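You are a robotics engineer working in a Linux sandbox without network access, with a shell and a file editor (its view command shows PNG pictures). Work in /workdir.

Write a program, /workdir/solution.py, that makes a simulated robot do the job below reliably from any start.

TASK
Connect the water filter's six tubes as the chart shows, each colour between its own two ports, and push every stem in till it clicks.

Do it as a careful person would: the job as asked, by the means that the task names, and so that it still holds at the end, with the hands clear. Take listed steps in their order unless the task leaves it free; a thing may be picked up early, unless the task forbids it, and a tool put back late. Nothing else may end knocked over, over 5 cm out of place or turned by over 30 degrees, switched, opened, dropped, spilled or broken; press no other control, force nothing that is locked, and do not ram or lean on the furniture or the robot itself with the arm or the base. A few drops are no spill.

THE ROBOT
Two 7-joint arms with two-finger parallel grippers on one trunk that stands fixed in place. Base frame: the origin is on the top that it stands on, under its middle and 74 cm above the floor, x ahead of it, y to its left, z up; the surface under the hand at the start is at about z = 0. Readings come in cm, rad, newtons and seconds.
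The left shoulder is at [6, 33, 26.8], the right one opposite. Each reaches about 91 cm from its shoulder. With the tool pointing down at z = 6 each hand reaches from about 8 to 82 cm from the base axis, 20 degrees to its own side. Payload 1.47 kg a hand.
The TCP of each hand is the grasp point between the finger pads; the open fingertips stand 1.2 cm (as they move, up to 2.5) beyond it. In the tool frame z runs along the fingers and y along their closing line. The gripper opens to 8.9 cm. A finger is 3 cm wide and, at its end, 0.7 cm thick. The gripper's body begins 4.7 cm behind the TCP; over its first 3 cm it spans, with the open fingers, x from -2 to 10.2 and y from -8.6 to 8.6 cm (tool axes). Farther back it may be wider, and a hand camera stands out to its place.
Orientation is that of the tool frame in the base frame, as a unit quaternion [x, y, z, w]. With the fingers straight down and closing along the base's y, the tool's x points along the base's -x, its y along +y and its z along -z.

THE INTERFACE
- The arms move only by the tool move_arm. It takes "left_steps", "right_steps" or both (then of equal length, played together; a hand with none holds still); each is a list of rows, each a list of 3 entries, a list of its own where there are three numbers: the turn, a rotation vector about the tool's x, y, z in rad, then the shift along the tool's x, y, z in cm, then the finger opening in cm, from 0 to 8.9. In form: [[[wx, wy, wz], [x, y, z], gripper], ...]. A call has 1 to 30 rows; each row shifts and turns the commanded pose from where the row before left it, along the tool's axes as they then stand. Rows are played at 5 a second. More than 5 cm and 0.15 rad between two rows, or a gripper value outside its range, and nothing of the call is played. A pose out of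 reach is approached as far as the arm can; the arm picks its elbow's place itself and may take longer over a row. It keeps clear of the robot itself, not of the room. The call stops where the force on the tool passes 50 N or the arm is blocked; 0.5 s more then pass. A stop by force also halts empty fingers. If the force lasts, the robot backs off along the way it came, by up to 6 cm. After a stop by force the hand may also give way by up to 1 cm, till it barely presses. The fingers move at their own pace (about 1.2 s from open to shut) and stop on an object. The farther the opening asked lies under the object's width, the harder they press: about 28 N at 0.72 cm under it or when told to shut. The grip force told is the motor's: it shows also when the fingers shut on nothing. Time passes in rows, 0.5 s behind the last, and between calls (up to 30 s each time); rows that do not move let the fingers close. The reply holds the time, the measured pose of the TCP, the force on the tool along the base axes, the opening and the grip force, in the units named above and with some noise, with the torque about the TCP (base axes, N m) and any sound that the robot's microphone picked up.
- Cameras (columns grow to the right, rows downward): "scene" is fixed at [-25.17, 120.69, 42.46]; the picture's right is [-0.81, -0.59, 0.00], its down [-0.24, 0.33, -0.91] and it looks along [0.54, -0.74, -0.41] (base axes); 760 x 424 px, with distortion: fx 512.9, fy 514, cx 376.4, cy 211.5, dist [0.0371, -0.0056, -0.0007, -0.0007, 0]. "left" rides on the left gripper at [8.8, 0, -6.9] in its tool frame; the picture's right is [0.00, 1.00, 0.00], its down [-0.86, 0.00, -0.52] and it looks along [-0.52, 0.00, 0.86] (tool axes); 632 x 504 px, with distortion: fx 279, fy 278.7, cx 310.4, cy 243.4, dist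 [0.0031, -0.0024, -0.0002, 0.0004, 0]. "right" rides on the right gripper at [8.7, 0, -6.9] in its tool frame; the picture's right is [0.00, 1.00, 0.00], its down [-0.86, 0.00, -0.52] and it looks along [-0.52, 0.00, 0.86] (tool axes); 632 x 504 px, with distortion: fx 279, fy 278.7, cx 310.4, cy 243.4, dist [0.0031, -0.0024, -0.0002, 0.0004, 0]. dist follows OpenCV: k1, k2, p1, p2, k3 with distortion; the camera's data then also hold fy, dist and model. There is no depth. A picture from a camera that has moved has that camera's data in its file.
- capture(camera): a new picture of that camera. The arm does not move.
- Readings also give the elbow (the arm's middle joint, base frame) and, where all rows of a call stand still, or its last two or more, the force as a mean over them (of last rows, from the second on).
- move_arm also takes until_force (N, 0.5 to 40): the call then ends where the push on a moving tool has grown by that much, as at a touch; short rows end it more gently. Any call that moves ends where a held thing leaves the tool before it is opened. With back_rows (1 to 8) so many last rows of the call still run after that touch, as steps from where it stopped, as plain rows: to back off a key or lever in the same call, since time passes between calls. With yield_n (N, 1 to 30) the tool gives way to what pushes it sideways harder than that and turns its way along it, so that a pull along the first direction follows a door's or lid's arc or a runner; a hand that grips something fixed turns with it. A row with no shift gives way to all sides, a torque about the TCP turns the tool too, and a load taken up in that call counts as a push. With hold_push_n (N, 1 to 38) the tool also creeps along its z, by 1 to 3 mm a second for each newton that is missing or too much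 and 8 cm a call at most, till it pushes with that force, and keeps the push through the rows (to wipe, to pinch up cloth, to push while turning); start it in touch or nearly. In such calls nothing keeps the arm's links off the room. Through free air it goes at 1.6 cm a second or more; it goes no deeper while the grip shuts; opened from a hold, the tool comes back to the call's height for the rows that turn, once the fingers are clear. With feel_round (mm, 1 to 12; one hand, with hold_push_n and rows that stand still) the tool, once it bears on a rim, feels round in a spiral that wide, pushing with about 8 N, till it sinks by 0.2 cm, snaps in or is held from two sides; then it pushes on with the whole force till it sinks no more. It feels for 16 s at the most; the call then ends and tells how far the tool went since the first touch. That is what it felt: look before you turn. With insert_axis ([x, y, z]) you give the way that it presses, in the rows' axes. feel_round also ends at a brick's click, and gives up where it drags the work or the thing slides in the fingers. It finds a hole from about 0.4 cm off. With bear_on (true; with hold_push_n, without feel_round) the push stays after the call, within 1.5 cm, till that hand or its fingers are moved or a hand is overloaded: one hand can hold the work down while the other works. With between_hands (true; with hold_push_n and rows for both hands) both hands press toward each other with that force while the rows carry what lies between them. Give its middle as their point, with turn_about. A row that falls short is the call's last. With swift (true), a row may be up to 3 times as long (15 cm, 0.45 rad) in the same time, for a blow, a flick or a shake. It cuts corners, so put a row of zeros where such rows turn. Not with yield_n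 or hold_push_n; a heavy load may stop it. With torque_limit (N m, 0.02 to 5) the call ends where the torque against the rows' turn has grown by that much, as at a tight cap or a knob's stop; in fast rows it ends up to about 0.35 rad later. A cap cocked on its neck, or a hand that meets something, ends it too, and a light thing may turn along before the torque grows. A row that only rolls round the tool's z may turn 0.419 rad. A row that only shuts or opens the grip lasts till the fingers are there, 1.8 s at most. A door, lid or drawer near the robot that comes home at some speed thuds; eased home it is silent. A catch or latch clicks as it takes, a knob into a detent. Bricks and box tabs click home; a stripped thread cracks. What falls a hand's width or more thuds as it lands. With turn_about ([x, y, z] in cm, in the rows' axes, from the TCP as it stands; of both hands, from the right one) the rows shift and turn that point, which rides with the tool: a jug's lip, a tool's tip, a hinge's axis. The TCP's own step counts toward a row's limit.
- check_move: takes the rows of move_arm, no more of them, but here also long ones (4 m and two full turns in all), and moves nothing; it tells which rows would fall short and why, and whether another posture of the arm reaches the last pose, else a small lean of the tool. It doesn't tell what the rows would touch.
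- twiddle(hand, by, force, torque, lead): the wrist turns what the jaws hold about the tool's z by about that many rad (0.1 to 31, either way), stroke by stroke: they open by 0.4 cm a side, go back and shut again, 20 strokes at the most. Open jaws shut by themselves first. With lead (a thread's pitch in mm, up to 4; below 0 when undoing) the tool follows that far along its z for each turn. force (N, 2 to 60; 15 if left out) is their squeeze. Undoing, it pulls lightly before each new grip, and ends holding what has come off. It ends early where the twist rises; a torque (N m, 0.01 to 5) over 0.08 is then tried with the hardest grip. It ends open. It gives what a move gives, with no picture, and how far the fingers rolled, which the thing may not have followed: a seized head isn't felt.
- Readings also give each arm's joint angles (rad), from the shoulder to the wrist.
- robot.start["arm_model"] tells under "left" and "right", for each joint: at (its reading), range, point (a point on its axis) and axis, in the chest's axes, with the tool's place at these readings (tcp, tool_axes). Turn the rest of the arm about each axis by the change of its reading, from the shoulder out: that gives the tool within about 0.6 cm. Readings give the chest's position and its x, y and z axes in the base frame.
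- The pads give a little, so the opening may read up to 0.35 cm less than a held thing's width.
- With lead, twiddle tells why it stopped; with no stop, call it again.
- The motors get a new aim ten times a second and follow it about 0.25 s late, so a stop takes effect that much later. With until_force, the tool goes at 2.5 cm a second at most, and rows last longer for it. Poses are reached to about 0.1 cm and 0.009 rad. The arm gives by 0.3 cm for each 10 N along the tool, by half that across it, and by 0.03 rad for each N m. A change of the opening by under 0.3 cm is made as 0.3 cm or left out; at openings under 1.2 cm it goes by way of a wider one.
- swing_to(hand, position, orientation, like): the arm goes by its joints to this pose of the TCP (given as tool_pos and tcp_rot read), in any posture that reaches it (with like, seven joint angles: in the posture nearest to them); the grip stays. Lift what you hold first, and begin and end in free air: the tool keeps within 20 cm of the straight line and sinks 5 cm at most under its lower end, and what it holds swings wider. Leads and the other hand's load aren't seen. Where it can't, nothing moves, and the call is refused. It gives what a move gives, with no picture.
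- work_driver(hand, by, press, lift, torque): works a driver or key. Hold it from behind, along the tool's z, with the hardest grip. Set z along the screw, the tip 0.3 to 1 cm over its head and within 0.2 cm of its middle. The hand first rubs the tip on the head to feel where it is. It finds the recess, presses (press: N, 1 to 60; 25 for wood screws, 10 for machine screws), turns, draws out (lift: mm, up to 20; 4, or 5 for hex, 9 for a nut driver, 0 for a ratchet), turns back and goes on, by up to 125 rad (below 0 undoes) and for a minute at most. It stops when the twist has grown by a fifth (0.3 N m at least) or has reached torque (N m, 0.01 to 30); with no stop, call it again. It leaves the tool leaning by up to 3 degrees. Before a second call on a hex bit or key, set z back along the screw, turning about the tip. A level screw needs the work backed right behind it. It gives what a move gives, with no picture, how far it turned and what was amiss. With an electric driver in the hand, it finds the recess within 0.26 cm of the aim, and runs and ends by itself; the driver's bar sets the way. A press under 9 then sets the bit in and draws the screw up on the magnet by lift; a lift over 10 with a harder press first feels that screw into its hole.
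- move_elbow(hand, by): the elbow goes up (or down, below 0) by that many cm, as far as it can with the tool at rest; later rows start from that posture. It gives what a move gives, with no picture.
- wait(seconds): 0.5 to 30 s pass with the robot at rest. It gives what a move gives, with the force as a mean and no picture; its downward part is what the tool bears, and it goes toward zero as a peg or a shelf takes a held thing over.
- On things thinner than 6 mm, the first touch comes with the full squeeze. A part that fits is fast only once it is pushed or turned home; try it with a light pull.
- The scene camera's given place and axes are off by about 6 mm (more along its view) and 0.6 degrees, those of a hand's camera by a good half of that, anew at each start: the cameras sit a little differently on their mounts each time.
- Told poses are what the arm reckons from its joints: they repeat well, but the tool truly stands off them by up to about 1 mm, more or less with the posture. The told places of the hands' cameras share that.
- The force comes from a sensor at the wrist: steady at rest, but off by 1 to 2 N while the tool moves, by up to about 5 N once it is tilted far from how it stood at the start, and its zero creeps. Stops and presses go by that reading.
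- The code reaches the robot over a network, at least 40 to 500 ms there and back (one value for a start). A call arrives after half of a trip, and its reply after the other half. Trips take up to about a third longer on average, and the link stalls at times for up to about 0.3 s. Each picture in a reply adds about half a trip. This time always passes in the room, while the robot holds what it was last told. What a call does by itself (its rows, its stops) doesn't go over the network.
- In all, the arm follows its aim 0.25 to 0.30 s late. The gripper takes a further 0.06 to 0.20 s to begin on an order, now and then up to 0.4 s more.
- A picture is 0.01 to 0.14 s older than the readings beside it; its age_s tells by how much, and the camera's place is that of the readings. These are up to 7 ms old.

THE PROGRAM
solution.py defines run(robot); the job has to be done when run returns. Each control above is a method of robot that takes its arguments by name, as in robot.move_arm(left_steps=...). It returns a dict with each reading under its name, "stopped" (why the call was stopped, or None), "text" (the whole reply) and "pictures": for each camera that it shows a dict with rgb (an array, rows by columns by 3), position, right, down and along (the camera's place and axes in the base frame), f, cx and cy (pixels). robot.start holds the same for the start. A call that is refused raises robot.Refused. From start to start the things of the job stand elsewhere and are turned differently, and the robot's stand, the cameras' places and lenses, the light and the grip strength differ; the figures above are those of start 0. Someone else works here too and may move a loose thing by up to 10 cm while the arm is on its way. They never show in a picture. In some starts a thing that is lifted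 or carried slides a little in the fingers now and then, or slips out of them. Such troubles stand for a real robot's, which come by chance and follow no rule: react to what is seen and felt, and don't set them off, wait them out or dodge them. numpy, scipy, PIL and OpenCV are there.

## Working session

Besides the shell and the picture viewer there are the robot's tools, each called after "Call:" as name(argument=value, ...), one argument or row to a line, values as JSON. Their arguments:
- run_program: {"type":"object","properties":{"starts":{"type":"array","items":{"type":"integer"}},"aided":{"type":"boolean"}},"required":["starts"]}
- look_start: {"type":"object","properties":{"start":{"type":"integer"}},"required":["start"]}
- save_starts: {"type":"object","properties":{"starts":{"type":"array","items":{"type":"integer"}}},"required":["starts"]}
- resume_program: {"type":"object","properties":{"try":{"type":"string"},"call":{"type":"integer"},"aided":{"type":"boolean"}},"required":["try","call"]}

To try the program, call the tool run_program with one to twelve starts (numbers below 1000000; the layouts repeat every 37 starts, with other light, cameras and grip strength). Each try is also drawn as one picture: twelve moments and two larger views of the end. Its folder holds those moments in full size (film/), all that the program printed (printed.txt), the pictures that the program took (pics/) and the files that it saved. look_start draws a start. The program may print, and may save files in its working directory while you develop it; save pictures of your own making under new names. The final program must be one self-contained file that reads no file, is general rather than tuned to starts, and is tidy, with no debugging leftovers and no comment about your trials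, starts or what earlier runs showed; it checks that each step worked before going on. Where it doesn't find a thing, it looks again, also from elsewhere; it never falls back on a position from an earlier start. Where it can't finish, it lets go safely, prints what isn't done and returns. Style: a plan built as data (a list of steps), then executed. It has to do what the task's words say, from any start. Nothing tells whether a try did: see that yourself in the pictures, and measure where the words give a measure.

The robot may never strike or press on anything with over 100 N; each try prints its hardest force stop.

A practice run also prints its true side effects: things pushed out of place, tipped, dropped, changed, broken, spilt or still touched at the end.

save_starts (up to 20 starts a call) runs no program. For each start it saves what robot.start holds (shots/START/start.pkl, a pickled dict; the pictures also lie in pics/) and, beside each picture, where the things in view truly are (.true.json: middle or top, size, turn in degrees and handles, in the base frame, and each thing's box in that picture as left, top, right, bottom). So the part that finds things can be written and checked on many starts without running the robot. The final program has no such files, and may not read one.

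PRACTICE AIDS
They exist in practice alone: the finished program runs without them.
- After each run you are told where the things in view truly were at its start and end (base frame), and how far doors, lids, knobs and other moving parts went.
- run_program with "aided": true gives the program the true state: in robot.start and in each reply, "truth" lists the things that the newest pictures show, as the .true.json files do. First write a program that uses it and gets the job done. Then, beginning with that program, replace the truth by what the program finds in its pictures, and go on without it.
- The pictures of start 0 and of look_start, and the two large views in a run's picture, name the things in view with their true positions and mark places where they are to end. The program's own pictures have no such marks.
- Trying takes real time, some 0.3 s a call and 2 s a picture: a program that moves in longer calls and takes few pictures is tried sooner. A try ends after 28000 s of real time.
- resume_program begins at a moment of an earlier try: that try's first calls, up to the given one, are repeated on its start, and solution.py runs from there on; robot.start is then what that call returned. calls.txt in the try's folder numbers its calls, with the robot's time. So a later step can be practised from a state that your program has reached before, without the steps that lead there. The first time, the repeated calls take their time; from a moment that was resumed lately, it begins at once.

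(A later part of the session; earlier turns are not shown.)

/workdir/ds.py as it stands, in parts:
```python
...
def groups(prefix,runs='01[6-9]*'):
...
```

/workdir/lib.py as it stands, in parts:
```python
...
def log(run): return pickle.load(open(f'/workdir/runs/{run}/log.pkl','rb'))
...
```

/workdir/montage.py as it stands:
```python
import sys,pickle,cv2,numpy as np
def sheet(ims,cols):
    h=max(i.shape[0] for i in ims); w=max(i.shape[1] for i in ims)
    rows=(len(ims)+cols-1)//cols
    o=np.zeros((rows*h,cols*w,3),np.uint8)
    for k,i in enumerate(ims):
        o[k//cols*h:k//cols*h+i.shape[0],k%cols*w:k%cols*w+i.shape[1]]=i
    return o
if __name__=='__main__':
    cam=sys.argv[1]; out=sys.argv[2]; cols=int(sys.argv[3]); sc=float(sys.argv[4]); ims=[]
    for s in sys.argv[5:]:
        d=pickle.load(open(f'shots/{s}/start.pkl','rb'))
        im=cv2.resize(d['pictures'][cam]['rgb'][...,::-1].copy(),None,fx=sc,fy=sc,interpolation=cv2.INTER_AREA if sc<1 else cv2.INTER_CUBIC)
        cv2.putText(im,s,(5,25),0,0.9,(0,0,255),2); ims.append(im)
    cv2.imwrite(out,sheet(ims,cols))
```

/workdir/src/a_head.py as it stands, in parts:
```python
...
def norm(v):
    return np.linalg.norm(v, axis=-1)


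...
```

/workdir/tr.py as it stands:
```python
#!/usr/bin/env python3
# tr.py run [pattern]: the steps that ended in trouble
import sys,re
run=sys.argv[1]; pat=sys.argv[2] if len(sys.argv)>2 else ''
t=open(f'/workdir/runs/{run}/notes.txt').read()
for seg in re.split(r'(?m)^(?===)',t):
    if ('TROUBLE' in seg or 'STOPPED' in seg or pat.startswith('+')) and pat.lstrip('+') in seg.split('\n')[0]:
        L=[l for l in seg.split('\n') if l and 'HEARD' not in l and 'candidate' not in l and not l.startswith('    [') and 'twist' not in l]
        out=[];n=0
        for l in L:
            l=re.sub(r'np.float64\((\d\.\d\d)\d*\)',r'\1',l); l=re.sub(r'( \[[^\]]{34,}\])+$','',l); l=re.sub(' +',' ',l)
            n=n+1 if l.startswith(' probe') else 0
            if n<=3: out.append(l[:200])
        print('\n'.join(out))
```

Call:
run_program(
  starts=[29,85,41,30,36,14],
  aided=true,
)

```text
start 29: the program ran to its end; ended at 617 s after 392 calls; force stops 0; side effects: none; picture: runs/022_start29/film.png
truly, at the start (base frame, cm): red tube middle [42.2, 87.6, 0.5]; red stem plug middle [29.5, 87.6, 0.7], turned 90.0 degrees; red stem plug middle [54.9, 87.4, 0.7], turned 90.0 degrees; yellow tube middle [33.3, 8.5, 0.5]; yellow stem plug middle [23.0, 5.5, 0.7], turned 106.0 degrees; yellow stem plug middle [43.6, 11.4, 0.7], turned 106.0 degrees; green tube middle [33.0, 89.4, 0.5]; green stem plug middle [22.3, 88.4, 0.7], turned 96.0 degrees; green stem plug middle [43.6, 90.4, 0.7], turned 95.0 degrees; blue tube middle [25.7, 21.6, 0.4]; blue stem plug middle [40.3, 19.9, 0.7], turned 83.0 degrees; black tube middle [39.0, 78.7, 0.4]; black stem plug middle [25.1, 74.2, 0.7], turned 110.0 degrees; black stem plug middle [53.2, 82.7,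 0.7], turned 105.0 degrees; white tube middle [39.9, 17.3, 0.4]; white stem plug middle [27.2, 15.8, 0.7], turned 97.0 degrees
truly, at the end (base frame, cm): red tube middle [42.2, 87.6, 0.5]; red stem plug middle [29.5, 87.6, 0.7], turned 90.0 degrees; red stem plug middle [54.9, 87.4, 0.7], turned 90.0 degrees; yellow tube middle [33.3, 8.5, 0.5]; yellow stem plug middle [23.0, 5.5, 0.7], turned 106.0 degrees; yellow stem plug middle [43.6, 11.4, 0.7], turned 106.0 degrees; green tube middle [33.0, 89.4, 0.5]; green stem plug middle [22.3, 88.4, 0.7], turned 96.0 degrees; green stem plug middle [43.6, 90.4, 0.7], turned 95.0 degrees; blue tube middle [31.3, 38.6, 13.3]; blue stem plug middle [39.8, 42.1, 6.8], turned -31.0 degrees; blue stem plug middle [22.6, 35.4, 6.8], turned -62.0 degrees; black tube middle [38.4, 36.9, 13.1]; black stem plug middle [37.2, 27.5, 6.8], turned -167.0 degrees; black stem plug middle [39.8, 46.3, 6.8], turned 165.0 degrees; white tube middle [33.5, 31.5, 12.7]
filled 6 clock 617.1 ['blue/polisher in: forced', 'black/drain: forced']

start 85: the program ran to its end; ended at 1177 s after 634 calls; force stops 2, the hardest at 60 N; side effects: none; picture: runs/022_start85/film.png
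truly, at the start (base frame, cm): red tube middle [42.5, 75.2, 0.7]; red stem plug middle [30.4, 78.9, 1.4], turned 74.0 degrees; red stem plug middle [54.7, 71.6, 0.7], turned 73.0 degrees; yellow tube middle [20.6, 6.9, 0.5]; yellow stem plug middle [10.0, 5.6, 0.7], turned 97.0 degrees; yellow stem plug middle [31.3, 8.2, 0.7], turned 97.0 degrees; green tube middle [38.1, 87.1, 0.5]; green stem plug middle [27.5, 88.5, 0.7], turned 83.0 degrees; green stem plug middle [48.7, 85.8, 0.7], turned 83.0 degrees; blue tube middle [44.9, 20.6, 0.4]; blue stem plug middle [30.2, 19.3, 0.7], turned 95.0 degrees; blue stem plug middle [59.5, 21.9, 0.7], turned 95.0 degrees; black tube middle [33.9, 78.5, 0.4]; black stem plug middle [19.3, 76.7, 0.7], turned 97.0 degrees; black stem plug middle [48.4, 80.3, 0.7], turned 97.0 degrees; white tube middle [39.8, 15.3, 0.4]
truly, at the end (base frame, cm): red tube middle [45.5, 80.9, 0.5]; red stem plug middle [34.0, 86.2, 0.7], turned 64.0 degrees; red stem plug middle [57.3, 76.1, 0.7], turned 69.0 degrees; yellow tube middle [20.6, 6.9, 0.5]; yellow stem plug middle [10.0, 5.6, 0.7], turned 97.0 degrees; yellow stem plug middle [31.3, 8.2, 0.7], turned 97.0 degrees; green tube middle [38.1, 87.1, 0.5]; green stem plug middle [27.5, 88.5, 0.7], turned 83.0 degrees; green stem plug middle [48.7, 85.8, 0.7], turned 83.0 degrees; blue tube middle [33.4, 36.3, 12.4]; blue stem plug middle [39.8, 42.1, 6.8], turned -35.0 degrees; blue stem plug middle [26.3, 30.9, 4.5], turned -70.0 degrees; black tube middle [38.5, 36.9, 13.1]; black stem plug middle [39.8, 46.3, 6.8], turned 0.0 degrees; black stem plug middle [37.2, 27.5, 6.8], turned -19.0 degrees; white tube middle [40.7, 40.7, 4.9]
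filled 5 clock 1176.5 ['blue/polisher in: forced', 'blue/polisher in: the free plug could not be taken where it hung', 'blue/polisher in: the free plug could not be taken where it hung', 'blue/polisher in: the free plug could not be taken where it hung', 'blue/polisher in: the free plug could not be taken where it hung', 'blue/polisher in: the free plug could not be taken where it hung', 'blue/polisher in: the free plug could not be taken where it hung', 'black/drain: forced', 'black/drain: the tube is not in the fingers as it should be', 'black/drain: the tube is not in the fingers as it should be', 'black/drain: something holds the plug back', 'black/drain: the free plug could not be taken where it hung']

start 41: the program ran to its end; ended at 723 s after 441 calls; force stops 0; side effects: none; picture: runs/022_start41/film.png
truly, at the start (base frame, cm): red tube middle [48.0, 82.0, 0.4]; red stem plug middle [35.4, 80.0, 0.7], turned 99.0 degrees; red stem plug middle [60.5, 84.1, 0.7], turned 99.0 degrees; yellow tube middle [37.6, 11.0, 0.5]; yellow stem plug middle [26.9, 10.1, 0.7], turned 95.0 degrees; yellow stem plug middle [48.3, 11.8, 0.7], turned 94.0 degrees; green tube middle [38.9, 86.7, 0.5]; green stem plug middle [28.4, 88.8, 0.7], turned 79.0 degrees; green stem plug middle [49.4, 84.7, 0.7], turned 79.0 degrees; blue tube middle [31.5, 19.4, 0.4]; blue stem plug middle [16.8, 19.3, 0.7], turned 90.0 degrees; blue stem plug middle [46.2, 19.4, 0.7], turned 90.0 degrees; black tube middle [26.9, 77.8, 0.4]; black stem plug middle [12.2, 78.4, 0.7], turned 88.0 degrees; black stem plug middle [41.5, 77.3, 0.7], turned 88.0 degrees; white tube middle [24.8, 15.0, 0.4]
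truly, at the end (base frame, cm): red tube middle [48.0, 82.0, 0.4]; red stem plug middle [35.4, 80.0, 0.7], turned 99.0 degrees; red stem plug middle [60.5, 84.1, 0.7], turned 99.0 degrees; yellow tube middle [37.6, 11.0, 0.5]; yellow stem plug middle [26.9, 10.1, 0.7], turned 95.0 degrees; yellow stem plug middle [48.3, 11.8, 0.7], turned 94.0 degrees; green tube middle [38.9, 86.7, 0.5]; green stem plug middle [28.4, 88.8, 0.7], turned 79.0 degrees; green stem plug middle [49.4, 84.7, 0.7], turned 79.0 degrees; blue tube middle [36.2, 38.5, 13.3]; blue stem plug middle [44.8, 42.1, 6.8], turned -28.0 degrees; blue stem plug middle [27.6, 35.4, 6.9], turned -117.0 degrees; black tube middle [43.4, 36.9, 13.1]; black stem plug middle [44.8, 46.3, 6.8], turned -15.0 degrees; black stem plug middle [42.2, 27.5, 6.8], turned -2.0 degrees; white tube middle [38.5, 31.3, 12.8]
filled 6 clock 723.0 ['blue/polisher in: forced', 'black/drain: forced']

start 30: the program ran to its end; ended at 887 s after 499 calls; force stops 0; side effects: none; picture: runs/022_start30/film.png
truly, at the start (base frame, cm): red tube middle [35.2, 79.3, 0.7]; red stem plug middle [22.6, 78.0, 0.7], turned 92.0 degrees; red stem plug middle [47.8, 81.2, 0.7], turned 98.0 degrees; yellow tube middle [25.9, 6.7, 0.5]; yellow stem plug middle [36.6, 5.6, 0.7], turned 83.0 degrees; green tube middle [32.7, 88.9, 0.5]; green stem plug middle [22.0, 89.7, 0.7], turned 86.0 degrees; green stem plug middle [43.4, 88.1, 0.7], turned 86.0 degrees; blue tube middle [36.3, 17.2, 0.4]; blue stem plug middle [21.7, 19.1, 0.7], turned 83.0 degrees; blue stem plug middle [50.9, 15.4, 0.7], turned 83.0 degrees; black tube middle [21.6, 80.0, 0.4]; black stem plug middle [7.1, 82.5, 0.7], turned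 82.0 degrees; black stem plug middle [36.0, 76.9, 0.7], turned 76.0 degrees; white tube middle [32.7, 13.3, 0.6]; white stem plug middle [20.1, 12.9, 0.7], turned 91.0 degrees
truly, at the end (base frame, cm): red tube middle [30.7, 74.6, 0.5]; red stem plug middle [18.0, 74.6, 0.7], turned 90.0 degrees; red stem plug middle [43.4, 74.3, 0.7], turned 88.0 degrees; yellow tube middle [25.9, 6.7, 0.5]; yellow stem plug middle [15.2, 7.5, 0.7], turned 87.0 degrees; yellow stem plug middle [36.6, 5.5, 0.7], turned 83.0 degrees; green tube middle [32.7, 88.9, 0.5]; green stem plug middle [22.0, 89.7, 0.7], turned 86.0 degrees; green stem plug middle [43.4, 88.1, 0.7], turned 86.0 degrees; blue tube middle [31.1, 38.8, 13.3]; blue stem plug middle [39.7, 42.1, 6.8], turned -36.0 degrees; blue stem plug middle [22.6, 35.4, 6.8], turned -35.0 degrees; black tube middle [38.3, 37.1, 13.1]; black stem plug middle [39.8, 46.3, 6.8], turned -31.0 degrees; black stem plug middle [37.2, 27.6, 6.8], turned 10.0 degrees; white tube middle [32.3, 36.7, 13.1]
filled 6 clock 887.1 ['blue/polisher in: something holds the plug back', 'blue/polisher in: the stem did not click', 'black/drain: forced']

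start 36: the program ran to its end; ended at 45 s after 32 calls; force stops 0; side effects: none; picture: runs/022_start36/film.png
truly, at the start (base frame, cm): red tube middle [42.3, 81.6, 0.8]; red stem plug middle [31.3, 75.2, 0.7], turned 118.0 degrees; red stem plug middle [53.0, 88.4, 0.7], turned 124.0 degrees; yellow tube middle [18.4, 12.6, 0.5]; yellow stem plug middle [28.6, 9.4, 0.7], turned 72.0 degrees; green tube middle [23.1, 85.6, 0.5]; green stem plug middle [12.4, 85.7, 0.7], turned 89.0 degrees; green stem plug middle [33.8, 85.4, 0.7], turned 89.0 degrees; blue tube middle [30.9, 18.8, 0.4]; blue stem plug middle [16.2, 19.1, 0.7], turned 89.0 degrees; blue stem plug middle [45.5, 18.6, 0.7], turned 89.0 degrees; black tube middle [37.3, 80.6, 0.4]; black stem plug middle [22.6, 80.1, 0.7], turned 90.0 degrees; black stem plug middle [51.9, 82.0, 0.7], turned 98.0 degrees; white tube middle [32.3, 13.9, 0.4]; white stem plug middle [19.7, 15.1, 0.7], turned 85.0 degrees
truly, at the end (base frame, cm): red tube middle [42.3, 81.6, 0.8]; red stem plug middle [31.3, 75.2, 0.7], turned 118.0 degrees; red stem plug middle [53.0, 88.4, 0.7], turned 124.0 degrees; yellow tube middle [18.4, 12.6, 0.5]; yellow stem plug middle [8.2, 15.9, 0.7], turned 72.0 degrees; yellow stem plug middle [28.6, 9.4, 0.7], turned 72.0 degrees; green tube middle [23.1, 85.6, 0.5]; green stem plug middle [12.4, 85.7, 0.7], turned 89.0 degrees; green stem plug middle [33.8, 85.4, 0.7], turned 89.0 degrees; blue tube middle [30.9, 18.8, 0.4]; blue stem plug middle [16.2, 19.1, 0.7], turned 89.0 degrees; blue stem plug middle [45.5, 18.6, 0.7], turned 89.0 degrees; black tube middle [37.3, 80.6, 0.4]; black stem plug middle [22.6, 80.1, 0.7], turned 90.0 degrees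; black stem plug middle [51.9, 82.0, 0.7], turned 98.0 degrees; white tube middle [32.3, 13.9, 0.4]
plug_in ['white', 'polisher out', 'faucet'] AttributeError: 'NoneType' object has no attribute 'filled' [": the chart's stand is not seen", ": the chart's stand is not seen", ": the chart's stand is not seen", ": the chart's stand is not seen", ": the chart's stand is not seen", ": the chart's stand is not seen", ": the chart's stand is not seen"]

start 14: the program ran to its end; ended at 907 s after 513 calls; force stops 0; side effects: none; picture: runs/022_start14/film.png
truly, at the start (base frame, cm): red tube middle [22.7, 77.7, 0.4]; red stem plug middle [10.8, 73.1, 0.7], turned 111.0 degrees; red stem plug middle [34.5, 82.3, 0.7], turned 111.0 degrees; yellow tube middle [37.1, 9.2, 0.5]; yellow stem plug middle [26.6, 11.0, 0.7], turned 80.0 degrees; yellow stem plug middle [47.7, 7.3, 0.7], turned 80.0 degrees; green tube middle [38.7, 88.8, 0.5]; green stem plug middle [28.1, 90.0, 0.7], turned 84.0 degrees; green stem plug middle [49.4, 87.7, 0.7], turned 84.0 degrees; blue tube middle [38.1, 17.5, 0.4]; blue stem plug middle [23.4, 19.0, 0.7], turned 85.0 degrees; blue stem plug middle [52.6, 15.4, 0.7], turned 81.0 degrees; black tube middle [36.5, 80.9, 0.8]; black stem plug middle [22.0, 83.1, 0.7], turned 73.0 degrees; black stem plug middle [51.2, 80.5, 0.7], turned 91.0 degrees; white tube middle [27.5, 12.7, 0.4]
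truly, at the end (base frame, cm): red tube middle [22.7, 77.7, 0.5]; red stem plug middle [10.8, 73.2, 0.7], turned 111.0 degrees; red stem plug middle [34.5, 82.4, 0.7], turned 112.0 degrees; yellow tube middle [37.1, 9.2, 0.5]; yellow stem plug middle [26.6, 10.9, 0.7], turned 81.0 degrees; yellow stem plug middle [47.7, 7.3, 0.7], turned 80.0 degrees; green tube middle [38.7, 88.8, 0.5]; green stem plug middle [28.1, 90.0, 0.7], turned 84.0 degrees; green stem plug middle [49.4, 87.7, 0.7], turned 84.0 degrees; blue tube middle [31.2, 38.6, 13.3]; blue stem plug middle [39.8, 42.1, 6.8], turned -35.0 degrees; blue stem plug middle [22.6, 35.4, 6.8], turned -130.0 degrees; black tube middle [38.7, 36.8, 13.0]; black stem plug middle [37.2, 27.5, 6.8], turned 108.0 degrees; black stem plug middle [39.8, 46.3, 6.8], turned -120.0 degrees; white tube middle [33.6, 31.4, 12.8]
filled 6 clock 906.9 ['blue/polisher in: forced', 'blue/polisher in: the free plug could not be taken where it hung', 'blue/polisher in: the free plug could not be taken where it hung', 'blue/polisher in: the fingers met something', 'blue/polisher in: the free plug could not be taken where it hung', 'blue/polisher in: the free plug could not be taken where it hung', 'black/drain: forced']
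```

```bash
cd /workdir && python3 tr.py 022_start30 "+white faucet" | cut -c1-200 | tail -22; python3 tr.py 022_start30 "blue" | cut -c1-200 | head -50
```

```text
 free white <[22.89 26.63 23.25] z az-151 pol72 x az119> 0.29 [0.48 0.38] 1 37.18
 free white <[22.95 26.64 23.24] z az-152 pol73 x az119> 0.32 [0.47 0.38 0.55] 2 24.09
second white faucet 1.73 <[-3.13 0. 3.26] z az180 pol62 x az-180> <[22.95 26.64 23.24] z az-152 pol73 x az-46> <[27.06 27.65 4.69] z az81 pol180 x az-105>
 across <[22.92 26.28 22.54] z az-148 pol77 x az-46> 0.39 drift 0.01 0.02
 last look <[23.03 26.56 23.13] z az-150 pol73 x az-44> 0.47 0.46 [0.43 0.35 0.5 ] moved [ 0.03 -0.13 -0.01]
 width 1.39
w 1.39
 probe [ 0.04 -0.04 0. ] -> [ 0.08 -0.14 -0.21] [ 1.4 -1.1 0. ]
 push 0.29 [ 1.52 -1.98 2.8 ] 1.39
 push 0.45 [ 1.12 -2.25 1.82] 1.39
 push 0.56 [ 0.93 -0.64 3.93] 1.39
 push 0.73 [ 0.55 -0.87 4.12] 1.39
 push 0.88 [ 0.72 -1.25 3.87] 1.39
 push 1.02 [ 0.27 -1.4 8.42] 1.39
 push 1.10 [-0.53 -1.36 11.87] 1.39
 push 1.15 [-0.8 -1.31 15.17] 1.39
 push 1.24 [-1.35 -0.93 18.58] 1.39
 push 1.50 [-1.05 -0.44 16.87] 1.39
 push 1.63 [-0.97 -1. 16.9 ] snap 1.39
 more 1.67 [-0.91 -1.08 16.9 ]
 more 1.66 [ 1.04 1.17 21.67]
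 more 1.68 [-2.13 -0.95 29.61]
== plug_in blue polisher in membrane pure at call 177 clock 312.40 real 985.68
 free blue <[24.68 22.81 9.98] z az-126 pol116 x az144> 0.36 [0.63 0.39] 0 68.74
 free blue <[24.59 22.88 10.69] z az-126 pol114 x az144> 0.37 [0.62 0.34 0.67] 2 29.86
swing 2.34 <[-0.1 0. 1.92] z az180 pol59 x az-180> <[27.69 27.05 13.05] z az-131 pol110 x az-60> <[21.59 35.34 13.05] z az-162 pol110 x az-124>
 width 0.59
TROUBLE 197 something holds the plug back
== plug_in blue polisher in membrane pure at call 202 clock 359.90 real 1150.46
 free blue <[26.91 21.37 13.87] z az-121 pol105 x az149> 0.42 [0.63 0.62] 0 50.63
 free blue <[27.03 21.39 13.98] z az-120 pol104 x az150> 0.41 [0.6 0.58 0.57] 2 24.91
second blue polisher in 4.68 <[1.74 0. 4.47] z az0 pol32 x az0> <[27.03 21.39 13.98] z az-120 pol104 x az173> <[22.47 35.56 4.69] z az-162 pol180 x az120>
 across <[27.2 21.3 13.93] z az-116 pol103 x az175> 0.72 drift 0.00 0.05
 last look <[27.1 21.4 13.81] z az-121 pol109 x az179> 0.76 0.72 [0.74 0.54 0.54] moved [ 0.05 -0.08 0.01]
 width 1.39
 TRUE in hand tip [-1.29 -0.03 -0.35] ang [-6.26 -1.37] w 1.39
 held 0.00 TRUE in hand tip [-1.15 0.12 -0.35] ang [-3.86 2.92] w 1.39
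 probe [ 0.04 -0.08 -0. ] -> [ 0.03 0. -0.44] [-0.3 0.3 1. ]
 push 0.44 [-0.54 -0.04 6.72] 1.39
 push 0.44 [-0.39 -0.28 9.85] 1.39
 tilt -0.11 [-0.1 -0.17 3.06]
 push 0.52 [-0.19 -0.21 6.86] 1.39
 push 0.52 [-1.38 1.2 13.3 ] 1.39
 tilt 0.22 [ 1.75 -3.11 11.59]
 push 0.34 [-0.03 -2.05 16.08] 1.39
 probe [ 0.04 -0.12 -0.07] -> [ 0.15 -0.21 -0.93] [ 0.3 -1.2 -0.1]
 push 0.96 [ 0.45 -0.9 0.04] 1.39
 push 1.27 [ 1.28 -1.5 0.9 ] 1.39
 push 1.63 [ 0.44 -0.96 0.19] 1.39
 push 1.84 [ 0.28 -0.75 0.33] 1.39
 push 1.90 [-0.45 -0.83 7. ] 1.39
 push 1.90 [-0.67 -1.21 13.31] 1.39
 push 1.91 [-2.27 0.07 19.45] 1.39
 push 1.91 [ 0.15 0.1 22.49] 1.39
 push 1.93 [-1.3 1.5 28.97] 1.39
 push 1.93 [ 0.77 -0.65 35.95] 1.39
 push 1.94 [-0.52 0.64 42.83] 1.39
 tilt -0.11 [-0.08 -0.18 0.26]
 push 1.14 [0.11 0.01 0.18] 1.39
 push 1.35 [-0.28 -0.05 0.4 ] 1.39
 push 1.61 [ 0.12 -0.03 0.17] 1.39
 push 1.79 [ 0.4 -2.8 1.32] 1.39
 push 1.82 [ 0.21 -1.11 10.15] 1.39
 push 1.82 [-1.29 0.32 16.82] 1.39
 push 1.83 [-1.38 0.32 23.23] 1.39
 push 1.87 [-1.12 0.18 26.71] 1.39
 push 1.87 [-0.83 0.15 33.27] 1.39
 push 1.88 [-2.25 1.55 40.03] 1.39
 tilt 0.22 [ 2.34 -3.09 0.57]
 push 1.21 [ 0.53 -1.17 0.42] 1.36
 push 1.49 [ 0.21 -0.14 0.06] 1.36
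 push 1.73 [-0.08 0.29 0.15] 1.36
```

View /workdir/runs/022_start30/film.png

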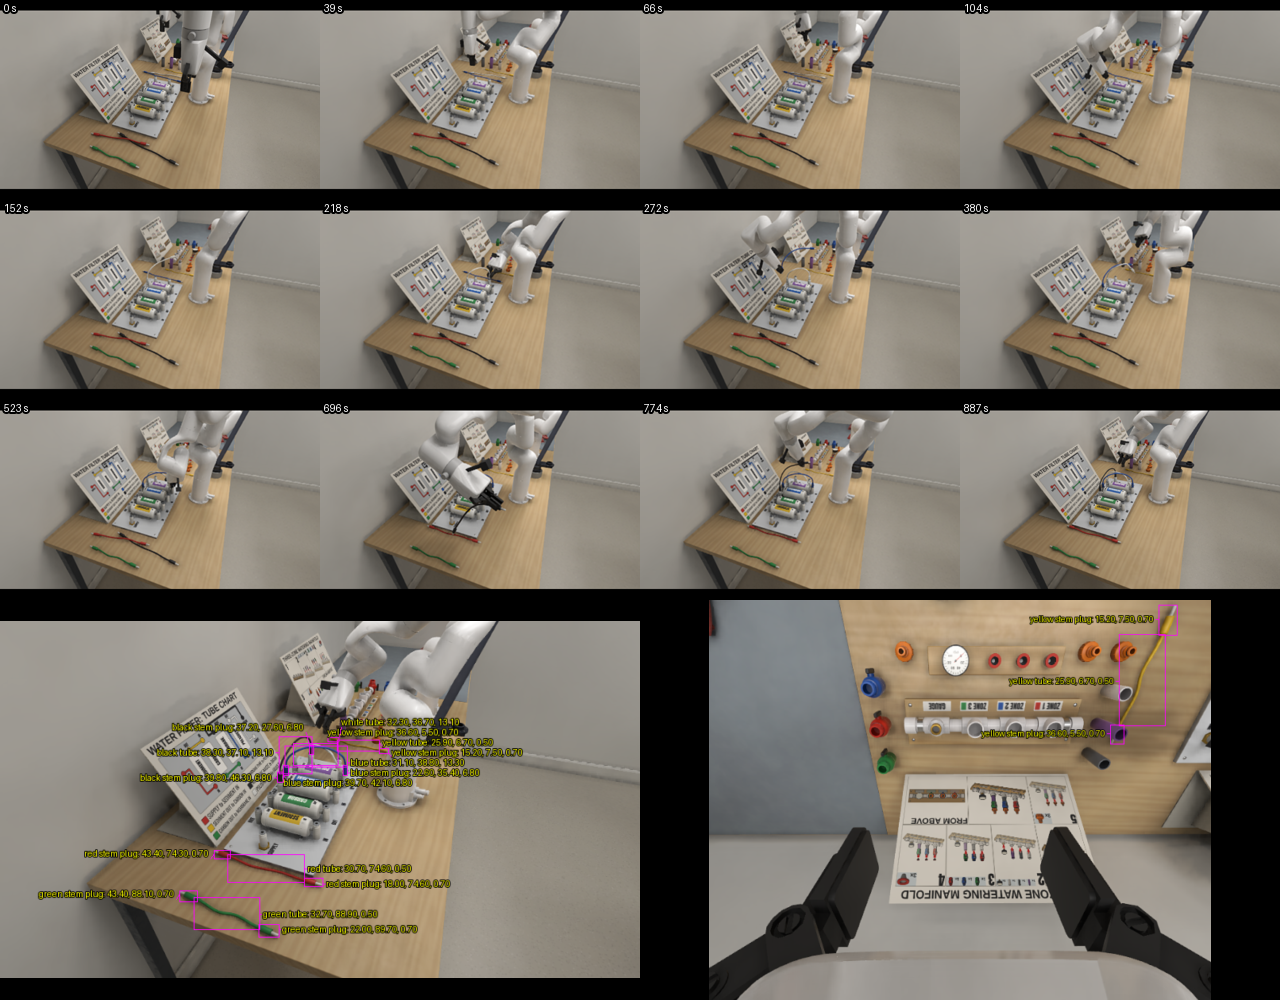

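```bash
cd /workdir && export OMP_NUM_THREADS=1 OPENBLAS_NUM_THREADS=1; python3 - <<'EOF'
from lib import *
for run,rng in (('022_start30',range(190,203)),('022_start85',())):
    L=log(run); prev=None
    for n,name,k,r,_ in L:
        w=[t for t in r.get('truth') or [] if t['name']=='white tube']
        if w and name=='capture':
            c=np.array(w[0].get('centre',w[0].get('middle')))
            if prev is None or norm(c-prev)>1.5: print(run[-2:],n,'white',c,k['tag'])
            prev=c
        if n in rng and name!='capture': print(n,name,r['left_tool_pos'],r['left_wrist_force'],r['left_width'],r.get('heard'),r['stopped'])
EOF
grep -n "STOPPED\|^swing\|TROUBLE\|swept\|HEARD" runs/022_start85/notes.txt | cut -c1-200
```

```text
30 6 white [32.7 13.3  0.6] 
30 56 white [34.8 32.7 20.4] insert polisher out
30 81 white [34.5 32.7 16.8] find_free white polisher out
30 139 white [33.5 31.5 12.7] find_loose blue
190 move_arm [31.23, 22.83, 18.39] [0.0, -0.4, -0.5] 4.35 None None
191 move_arm [29.66, 25.48, 15.68] [-0.4, -0.3, -0.7] 2.57 None None
192 move_arm [29.0, 26.72, 14.47] [-0.3, -0.7, -0.3] 2.57 None None
193 move_arm [28.89, 26.72, 14.36] [-0.2, -1.3, -0.9] 0.59 None None
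194 swing_to [30.2, 28.3, 19.04] [-0.4, -0.1, -0.8] 0.59 pop None
195 swing_to [31.97, 30.59, 22.85] [-0.3, -0.6, -1.0] 0.59 None None
196 swing_to [29.89, 32.35, 22.96] [1.0, 0.2, -2.5] 0.59 None None
197 swing_to [28.32, 34.51, 23.04] [6.0, -0.2, -7.1] 0.59 None None
198 move_arm [28.79, 34.46, 25.06] [22.9, -0.3, -28.5] 0.59 None None
199 swing_to [29.85, 32.36, 23.04] [-0.8, -0.9, 0.2] 0.59 None None
200 swing_to [31.95, 30.55, 22.87] [-1.4, -1.2, -0.4] 0.59 None None
201 move_arm [31.93, 30.56, 22.85] [-0.8, -0.6, -0.8] 2.01 None None
202 move_arm [35.51, 28.43, 33.01] [-1.1, -0.4, -0.6] 2.01 None None
30 206 white [33.6 32.8 15.4] find_free blue membrane pure
30 244 white [32.8 37.1 14.5] insert polisher in
30 324 white [33.4 33.4 15.4] find_free blue membrane pure
30 359 white [32.7 36.9 14.3] insert polisher in
85 6 white [39.8 15.3  0.4] 
85 59 white [37.9 29.7 20.2] insert polisher out
85 80 white [38.2 29.7 16.7] find_free white polisher out
85 115 white [33.7 31.7 14.2] insert faucet
85 135 white [33.5 31.5 12.7] find_loose blue
85 549 white [40.7 40.7  4.9] find_free black membrane waste
37:HEARD 70 snap
62:HEARD 126 snap
98:HEARD 188 snap
108:swing 4.54 <[-0.1   0.    1.92] z az180 pol59 x az-180> <[33.8  35.65 15.18] z az-130 pol98 x az-130> <[31.41 39.3  15.18] z az-158 pol98 x az127> [ 0.78 -0.57 -0.98  2.51 -0.2   1.26  0.91] [ 0.7
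110:swept None
111:TROUBLE 219 forced
116:swing 4.57 <[-0.1   0.    1.92] z az180 pol59 x az-180> <[33.96 36.41 14.85] z az-128 pol102 x az-128> <[31.92 39.89 14.85] z az-156 pol102 x az135> [-0.04 -0.36 -0.22  2.56  0.12  1.18  0.62] [-0
118:TROUBLE 244 the free plug could not be taken where it hung
123:swing 4.46 <[-0.1   0.    1.92] z az180 pol59 x az-180> <[32.99 35.68 14.42] z az-133 pol112 x az-133> <[30.72 39.71 14.42] z az-162 pol112 x az143> [-0.09 -0.53 -0.07  2.7   0.05  1.07  0.64] [-0
125:TROUBLE 269 the free plug could not be taken where it hung
130:swing 4.51 <[-0.1   0.    1.92] z az180 pol59 x az-180> <[33.2  35.73 14.73] z az-132 pol110 x az-132> <[30.93 39.66 14.73] z az-161 pol110 x az142> [-0.55 -0.53  0.35  2.67  0.29  1.13  0.43] [-0
132:TROUBLE 294 the free plug could not be taken where it hung
137:swing 4.40 <[-0.1   0.    1.92] z az180 pol59 x az-180> <[32.94 35.7  14.52] z az-133 pol111 x az-133> <[30.68 39.75 14.52] z az-162 pol111 x az142> [ 0.59 -0.69 -0.72  2.68 -0.36  1.14  1.  ] [ 0
139:TROUBLE 319 the free plug could not be taken where it hung
144:swing 4.52 <[-0.1   0.    1.92] z az180 pol59 x az-180> <[32.93 35.69 14.52] z az-134 pol113 x az-134> <[30.67 39.74 14.52] z az-162 pol113 x az144> [ 0.58 -0.7  -0.7   2.7  -0.38  1.13  1.01] [ 0
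146:TROUBLE 344 the free plug could not be taken where it hung
151:swing 4.50 <[-0.1   0.    1.92] z az180 pol59 x az-180> <[32.88 35.67 14.22] z az-134 pol114 x az-134> <[30.61 39.75 14.22] z az-162 pol114 x az145> [ 0.57 -0.71 -0.69  2.72 -0.4   1.12  1.03] [ 0
153:TROUBLE 369 the free plug could not be taken where it hung
178:HEARD 415 snap
188:swing 16.51 <[-0.1   0.    1.92] z az180 pol59 x az-180> <[44.1  34.65 13.48] z az-68 pol116 x az-68> <[31.3  37.16 13.48] z az-131 pol116 x az151> [-0.36 -0.22  0.28  2.49  0.17  0.84  1.75] [-0.
190:swept None
191:TROUBLE 447 forced
196:swing 15.96 <[-0.1   0.    1.92] z az180 pol59 x az-180> <[31.56 35.11 13.15] z az-132 pol119 x az-132> <[38.87 32.47 13.15] z az-100 pol119 x az-48> [ 0.51 -0.8  -0.61  2.83 -0.48  1.07  1.14] [ 
198:TROUBLE 466 the tube is not in the fingers as it should be
205:swing 13.45 <[-0.45 -0.    2.12] z az0 pol119 x az180> <[29.58 33.5  11.44] z az-140 pol124 x az-79> <[38.   30.05 11.44] z az-108 pol124 x az-25> [-0.15  0.45  1.07  2.59 -0.95  1.85 -0.68] [ 0.2
207:TROUBLE 491 the tube is not in the fingers as it should be
221:HEARD 527 pop
222:TROUBLE 532 something holds the plug back
226:STOPPED 545 swing_to stopped (left hand): the force on the tool passed its limit at 60 N (the readings are from after the stop); the commanded pose is now the measured one
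227:STOPPED 546 swing_to stopped (left hand): the force on the tool passed its limit at 51 N (the readings are from after the stop); the commanded pose is now the measured one
228:HEARD 546 pop
233:swing 11.04 <[-0.   0.   1.2] z az180 pol90 x az-180> <[38.16 28.03  9.66] z az-105 pol133 x az-49> <[29.57 31.03  9.66] z az-134 pol133 x az-110> [ 0.49  0.51 -0.05  1.91 -0.34  1.7   2.2 ] [ 0.3
235:TROUBLE 574 the free plug could not be taken where it hung
255:HEARD 628 snap
```

```bash
cd /workdir && cat src/d_board.py | sed -n '/^def find_chart/,$p'; ls runs/022_start36/pics | head -5
```

```text
def find_chart(view, board):
    """The pose of the chart's stand beyond the board, from its pale outline against the table."""
    pale = 1 - np.clip((view.rgb[..., 0] - view.rgb[..., 2]) / (view.rgb[..., 0] + 10) / 0.3, 0, 1)
    half = CHART_WIDTH / 2
    edge = [(0, y, 0) for y in np.linspace(-half, half, 24)] + [(x, y, 0) for y in (-half, half) for x in range(1, 13)]
    inward = [(1, 0, 0)] * 24 + [(0, 1, 0)] * 12 + [(0, -1, 0)] * 12
    best = np.r_[place(board, np.array([[16, 0, 0]]))[0, :2], 0]
    for reach, steps in (((5, 12, 0.2), (26, 41, 17)), ((0.6, 1.0, 0.03), (9, 9, 9))):
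        tried = best + np.stack(np.meshgrid(*[np.linspace(-r, r, n) for r, n in zip(reach, steps)]), -1).reshape(-1, 3)
        charts = chart_pose(*tried.T)
        inside, outside = [view.project(place(charts, edge + way * np.array(inward)))[0] for way in (0.5, -0.6)]
        scores = ((sample(pale, inside) - sample(pale, outside)) * view.shows(inside) * view.shows(outside)).sum(1)
        best = tried[scores.argmax()]
    if scores.max() < 10:
        raise Trouble("the chart's stand is not seen")
    return chart_pose(*best)


def white_of(view, board):
    """The camera's colour cast, from the bare metal of the board."""
    pixels, _ = view.project(place(board, np.array([(x, y, BOARD_TOP) for x in range(-11, 12) for y in (-24, -23, 23, 24)])))
    grey = np.median(sample(view.rgb, pixels)[view.shows(pixels)], 0)
    return grey / grey[1]
000_left.json
000_left.png
000_right.json
000_right.png
000_scene.json
```

```bash
cd /workdir && export OMP_NUM_THREADS=1; python3 - <<'EOF'
from ds import *
fs=sorted(glob.glob('runs/022_start36/pics/*_left.png'))
G=groups('find_free blue','022_start85')
cv2.imwrite('v/a.png',sheet([cv2.imread(fs[1]),cv2.imread(sorted(glob.glob('runs/022_start41/pics/*_left.png'))[1]),cv2.imread(G[1]['views'][-1]['pic']['file']),cv2.imread(G[3]['views'][-1]['pic']['file'])],2))
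EOF
```

```text
(no output)
```

View /workdir/v/a.png

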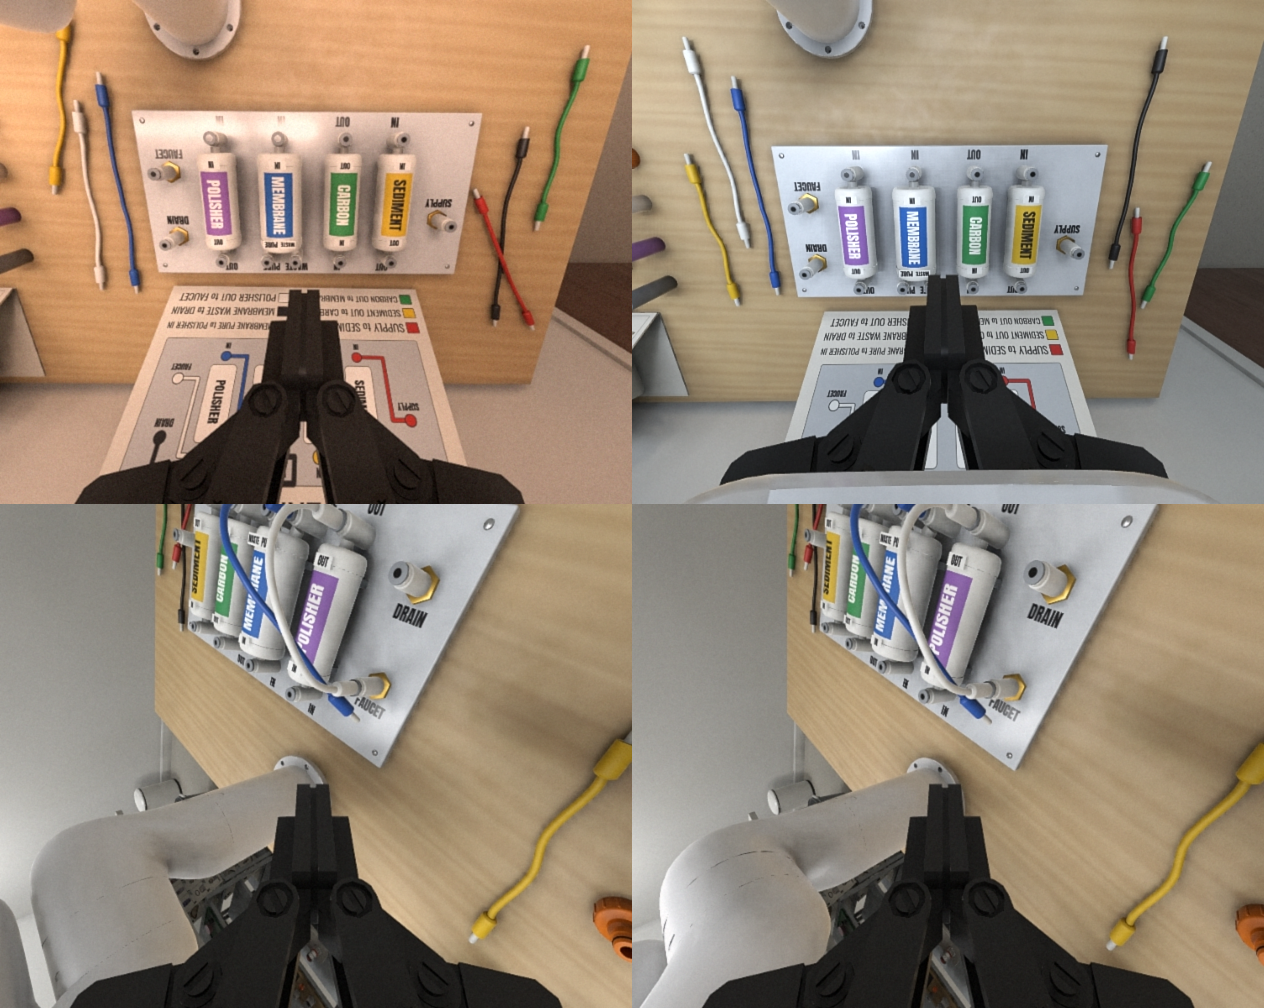

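```bash
cd /workdir && cat src/c_view.py; sed -n '1,/^def find_chart/p' src/d_board.py
```

```text
# ---------------------------------------------------------------- pictures

# For each colour, where log(red / green), log(green / blue) and the lightness begin to fit, fit and end to.
ANY = (-9, -8, 8, 9)
COLOURS = {
    "red": ((0.3, 0.6, 8, 9), (-0.4, -0.2, 0.5, 0.8), ANY),
    "green": ((-9, -8, -0.35, -0.1), (-0.05, 0.2, 8, 9), ANY),
    "blue": ((-9, -8, -0.15, 0.05), (-9, -8, -0.35, -0.12), ANY),
    "yellow": ((-0.1, 0.05, 0.36, 0.52), (0.45, 0.8, 8, 9), ANY),
    "white": ((-0.15, -0.06, 0.09, 0.2), (-0.2, -0.08, 0.14, 0.3), (0.3, 0.65, 8, 9)),
    "black": ((-0.35, -0.15, 0.22, 0.42), (-0.35, -0.15, 0.3, 0.5), (-9, -8, 0.36, 0.62)),
    "stem": ((-0.2, -0.1, 0.12, 0.3), (-0.25, -0.1, 0.2, 0.45), (0.15, 0.45, 8, 9)),
}


def camera_pose(picture):
    """Where the camera is told to be."""
    return pose(Rot.from_matrix(np.array([picture["right"], picture["down"], picture["along"]]).T).as_matrix(),
                picture["position"])


class View:
    """A picture with the place it was taken from."""

    def __init__(self, picture, width, mount, correction, white):
        self.rgb = picture["rgb"].astype(np.float32) / np.float32(white)
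        self.tone = np.log(cv2.GaussianBlur(self.rgb, (0, 0), 0.6) + 15)
        self.maps = {}
        self.focus = np.array([picture["f"], picture["fy"]])
        self.centre = np.array([picture["cx"], picture["cy"]])
        self.dist = np.array(picture["dist"], float)
        self.told, self.width = camera_pose(picture), width
        self.tool = self.told @ np.linalg.inv(mount)
        self.correct(correction)
        self.open = self.past_hand()

    def past_hand(self):
        """A mask of the pixels that look past the hand's own fingers and body."""
        mask = np.zeros(self.rgb.shape[:2], np.uint8)
        mask[2:-2, 2:-2] = 1
        w = self.width / 2
        tip = FINGERTIP - 1.3 * (self.width / 8.9) ** 3
        parts = [[(x, y, z) for x, z in ((2.5, -4.5), (-2.5, -4.5), (4.2, -7.5)) for y in (-5.6, 5.6)]]
        for side in (-1, 1):
            for near, far, low, high in ((-0.08, 0.8, -1.2, 0.08), (-0.08, 1.45, -6.5, -0.9)):
                parts.append([(x, side * (w + y), tip + z) for x in (-1.6, 1.6) for y in (near, far) for z in (low, high)])
            parts.append([(x, side * (w + y), tip + z) for x in (-1.6, 1.6)
                          for y, z in ((1.3, -3.8), (5.4, -6.4), (5.4, -8.5), (0, -8.5))])
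        for corners in parts:
            pixels, _ = self.project(place(self.tool, np.array(corners)))
            cv2.fillConvexPoly(mask, cv2.convexHull(np.round(pixels).astype(np.int32)), 0)
        return mask.astype(np.float32)

    def likeness(self, colour):
        """A map of how much each pixel has this colour, from 0 to 1."""
        if colour not in self.maps:
            red, green, blue = np.moveaxis(np.log(cv2.GaussianBlur(self.rgb, (0, 0), 0.8) + 5), -1, 0)
            light = np.exp(green - np.percentile(green[self.open > 0], 75))
            ramps = zip((red - green, green - blue, light), COLOURS[colour])
            self.maps[colour] = np.prod([np.interp(x, edges, (0, 1, 1, 0)) for x, edges in ramps], 0).astype(np.float32)
        return self.maps[colour]

    def edges(self, pixels, normals):
        """How clearly an edge with these normals runs through the pixels, from 0 to 1."""
        if "grain" not in self.maps:
            dx, dy = [cv2.Sobel(self.tone, cv2.CV_32F, *order, scale=1 / 8) for order in ((1, 0), (0, 1))]
            xx, yy, xy = [cv2.GaussianBlur((a * b).sum(2), (0, 0), 0.8) for a, b in ((dx, dx), (dy, dy), (dx, dy))]
            self.maps["grain"] = np.stack([xx - yy, 2 * xy], -1) / (xx + yy + 0.0006)[..., None]
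        grain, x, y = sample(self.maps["grain"], pixels), normals[..., 0], normals[..., 1]
        return np.clip(grain[..., 0] * (x * x - y * y) + grain[..., 1] * 2 * x * y, 0, 1)

    def correct(self, correction):
        self.pose = self.told @ correction
        self.eye = self.pose[:3, 3]

    def project(self, points):
        """Pixels and depths of points."""
        local = (points - self.eye) @ self.pose[:3, :3]
        depth = np.maximum(local[..., 2], 0.5)
        x, y = np.clip(local[..., 0] / depth, -2, 2), np.clip(local[..., 1] / depth, -2, 2)
        k1, k2, p1, p2, k3 = self.dist
        r2 = x * x + y * y
        radial = 1 + r2 * (k1 + r2 * (k2 + r2 * k3))
        bent = np.stack([x * radial + 2 * p1 * x * y + p2 * (r2 + 2 * x * x),
                         y * radial + p1 * (r2 + 2 * y * y) + 2 * p2 * x * y], -1)
        return bent * self.focus + self.centre, depth

    def shows(self, pixels, margin=0):
        """Whether the pixels are in the picture and not behind the hand, by this margin."""
        mask = cv2.erode(self.open, np.ones((2 * margin, 2 * margin))) if margin else self.open
        return sample(mask, pixels) > 0.99

    def rays(self, pixels):
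        """Directions in which the pixels look."""
        matrix = np.array([[self.focus[0], 0, self.centre[0]], [0, self.focus[1], self.centre[1]], [0, 0, 1]])
        flat = cv2.undistortPoints(np.asarray(pixels, float).reshape(-1, 1, 2), matrix, self.dist)[:, 0]
        return unit(np.c_[flat, np.ones(len(flat))] @ self.pose[:3, :3].T).reshape(np.shape(pixels)[:-1] + (3,))


def sample(image, pixels):
    """The image's values at any array of pixels."""
    flat = np.asarray(pixels, np.float32).reshape(-1, 2)
    padded = np.resize(flat, (-(-len(flat) // 1024), 1024, 2))
    values = cv2.remap(image, padded, None, cv2.INTER_LINEAR, borderMode=cv2.BORDER_REPLICATE)
    return values.reshape((-1,) + image.shape[2:])[:len(flat)].reshape(np.shape(pixels)[:-1] + image.shape[2:])


def level_grid(low, high, step, z):
    """Points on a level plane, as an array of x by y by 3."""
    x, y = np.meshgrid(np.arange(low[0], high[0] + step / 2, step), np.arange(low[1], high[1] + step / 2, step),
                       indexing="ij")
    return np.stack([x, y, np.full_like(x, z)], -1)


# ---------------------------------------------------------------- finding the board

def bore_likeness(view, grid):
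    """How much each point of a level grid looks like the middle of an empty port."""
    step = grid[1, 0, 0] - grid[0, 0, 0]
    pixels, _ = view.project(grid)
    grey = sample(view.rgb.mean(2), pixels)
    n = int(round(0.68 / step))
    radius = np.hypot(*np.mgrid[-n:n + 1, -n:n + 1]) * step
    disc = (radius <= 0.68).astype(np.float32)
    disc /= disc.sum()
    ideal = ndimage.gaussian_filter(np.clip((radius - BORE_RADIUS) / step + 0.5, 0, 1), 0.06 / step)
    ideal = (ideal - (ideal * disc).sum()).astype(np.float32)
    mean = cv2.filter2D(grey, -1, disc)
    spread = np.maximum(cv2.filter2D(grey * grey, -1, disc) - mean * mean, 0) + 9
    likeness = cv2.filter2D(grey, -1, ideal * disc) / np.sqrt(spread * (ideal * ideal * disc).sum())
    return likeness * view.shows(pixels)


def board_pose(x, y, z, yaw):
    return pose(rotation(UP * yaw), [x, y, z])


def port_points(board):
    return place(board, np.array([(x, y, PORT_TOP) for x, y in PORTS.values()]))


def find_board(view):
    """The board's rough pose from one picture that shows all of it, or None."""
    step, layout = 0.1, np.array(list(PORTS.values()))
    grid = level_grid((5, 5), (60, 90), step, PORT_TOP)
    likeness = ndimage.maximum_filter(np.clip(bore_likeness(view, grid), 0, 1) ** 2, 5)
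    best = (0, None)
    for yaw in np.radians(np.arange(-25, 25, 0.5)):
        offsets = np.round(layout @ rotation(UP * yaw)[:2, :2].T / step).astype(int)
        total = sum(np.roll(likeness, -offset, (0, 1)) for offset in offsets)
        i, j = np.unravel_index(total.argmax(), total.shape)
        if total[i, j] > best[0]:
            best = (total[i, j], (*grid[i, j, :2], 0, yaw))
    return np.array(best[1]) if best[0] > 5.5 else None


def find_bore(view, port, reach):
    """The pixel of a port's middle, looked for within reach of where it should be, or None."""
    step, margin = 0.05, 14
    grid = level_grid(port - reach - margin * step, port + reach + margin * step, step, port[2])
    likeness = bore_likeness(view, grid)[margin:-margin, margin:-margin]
    i, j = np.unravel_index(likeness.argmax(), likeness.shape)
    if likeness[i, j] < 0.85 or min(i, j) < 1 or max(i, j) > min(likeness.shape) - 2:
        return None
    finer = [(a - c) / (2 * (a - 2 * b + c)) for a, b, c in (likeness[i - 1:i + 2, j], likeness[i, j - 1:j + 2])]
    return view.project(grid[i + margin, j + margin] + step * np.array([*finer, 0]))[0]


def calibrate(views, rough):
    """The board's pose and the camera's true seat on the hand, from the ports as seen from several sides."""
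    values = np.r_[rough, np.zeros(6)]

    def apply(values):
        correction = pose(rotation(values[7:]), values[4:7])
        for view in views:
            view.correct(correction)
        return board_pose(*values[:4]), correction

    def misses(values):
        ports = port_points(apply(values)[0])
        seen = [view.project(ports[k])[0] - pixel for view, k, pixel in sightings]
        return np.concatenate(seen + [values[2:3] / 0.1, values[4:7] / 1.0, values[7:] / 0.03])

    for reach in (1.5, 0.4):
        ports = port_points(apply(values)[0])
        sightings = [(view, k, find_bore(view, port, reach)) for view in views for k, port in enumerate(ports)]
        sightings = [s for s in sightings if s[2] is not None]
        if len(sightings) < 4 * len(views):
            raise Trouble("too few ports are seen")
        fit = least_squares(misses, values, loss="cauchy", f_scale=reach + 0.1, x_scale="jac")
        values = fit.x
    if np.median(np.abs(fit.fun)) > 0.6:
        raise Trouble("the pictures of the ports do not agree")
    return apply(values)




def chart_pose(x, y, yaw):
    """The chart's frame: at the middle of its foot, x up its face and z out of it."""
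    lean = rotation([0, CHART_LEAN - np.pi / 2, 0])
    return pose(turns(UP, yaw) @ lean, np.stack([x, y, np.full_like(x, 0.6)], -1))


def find_chart(view, board):
```

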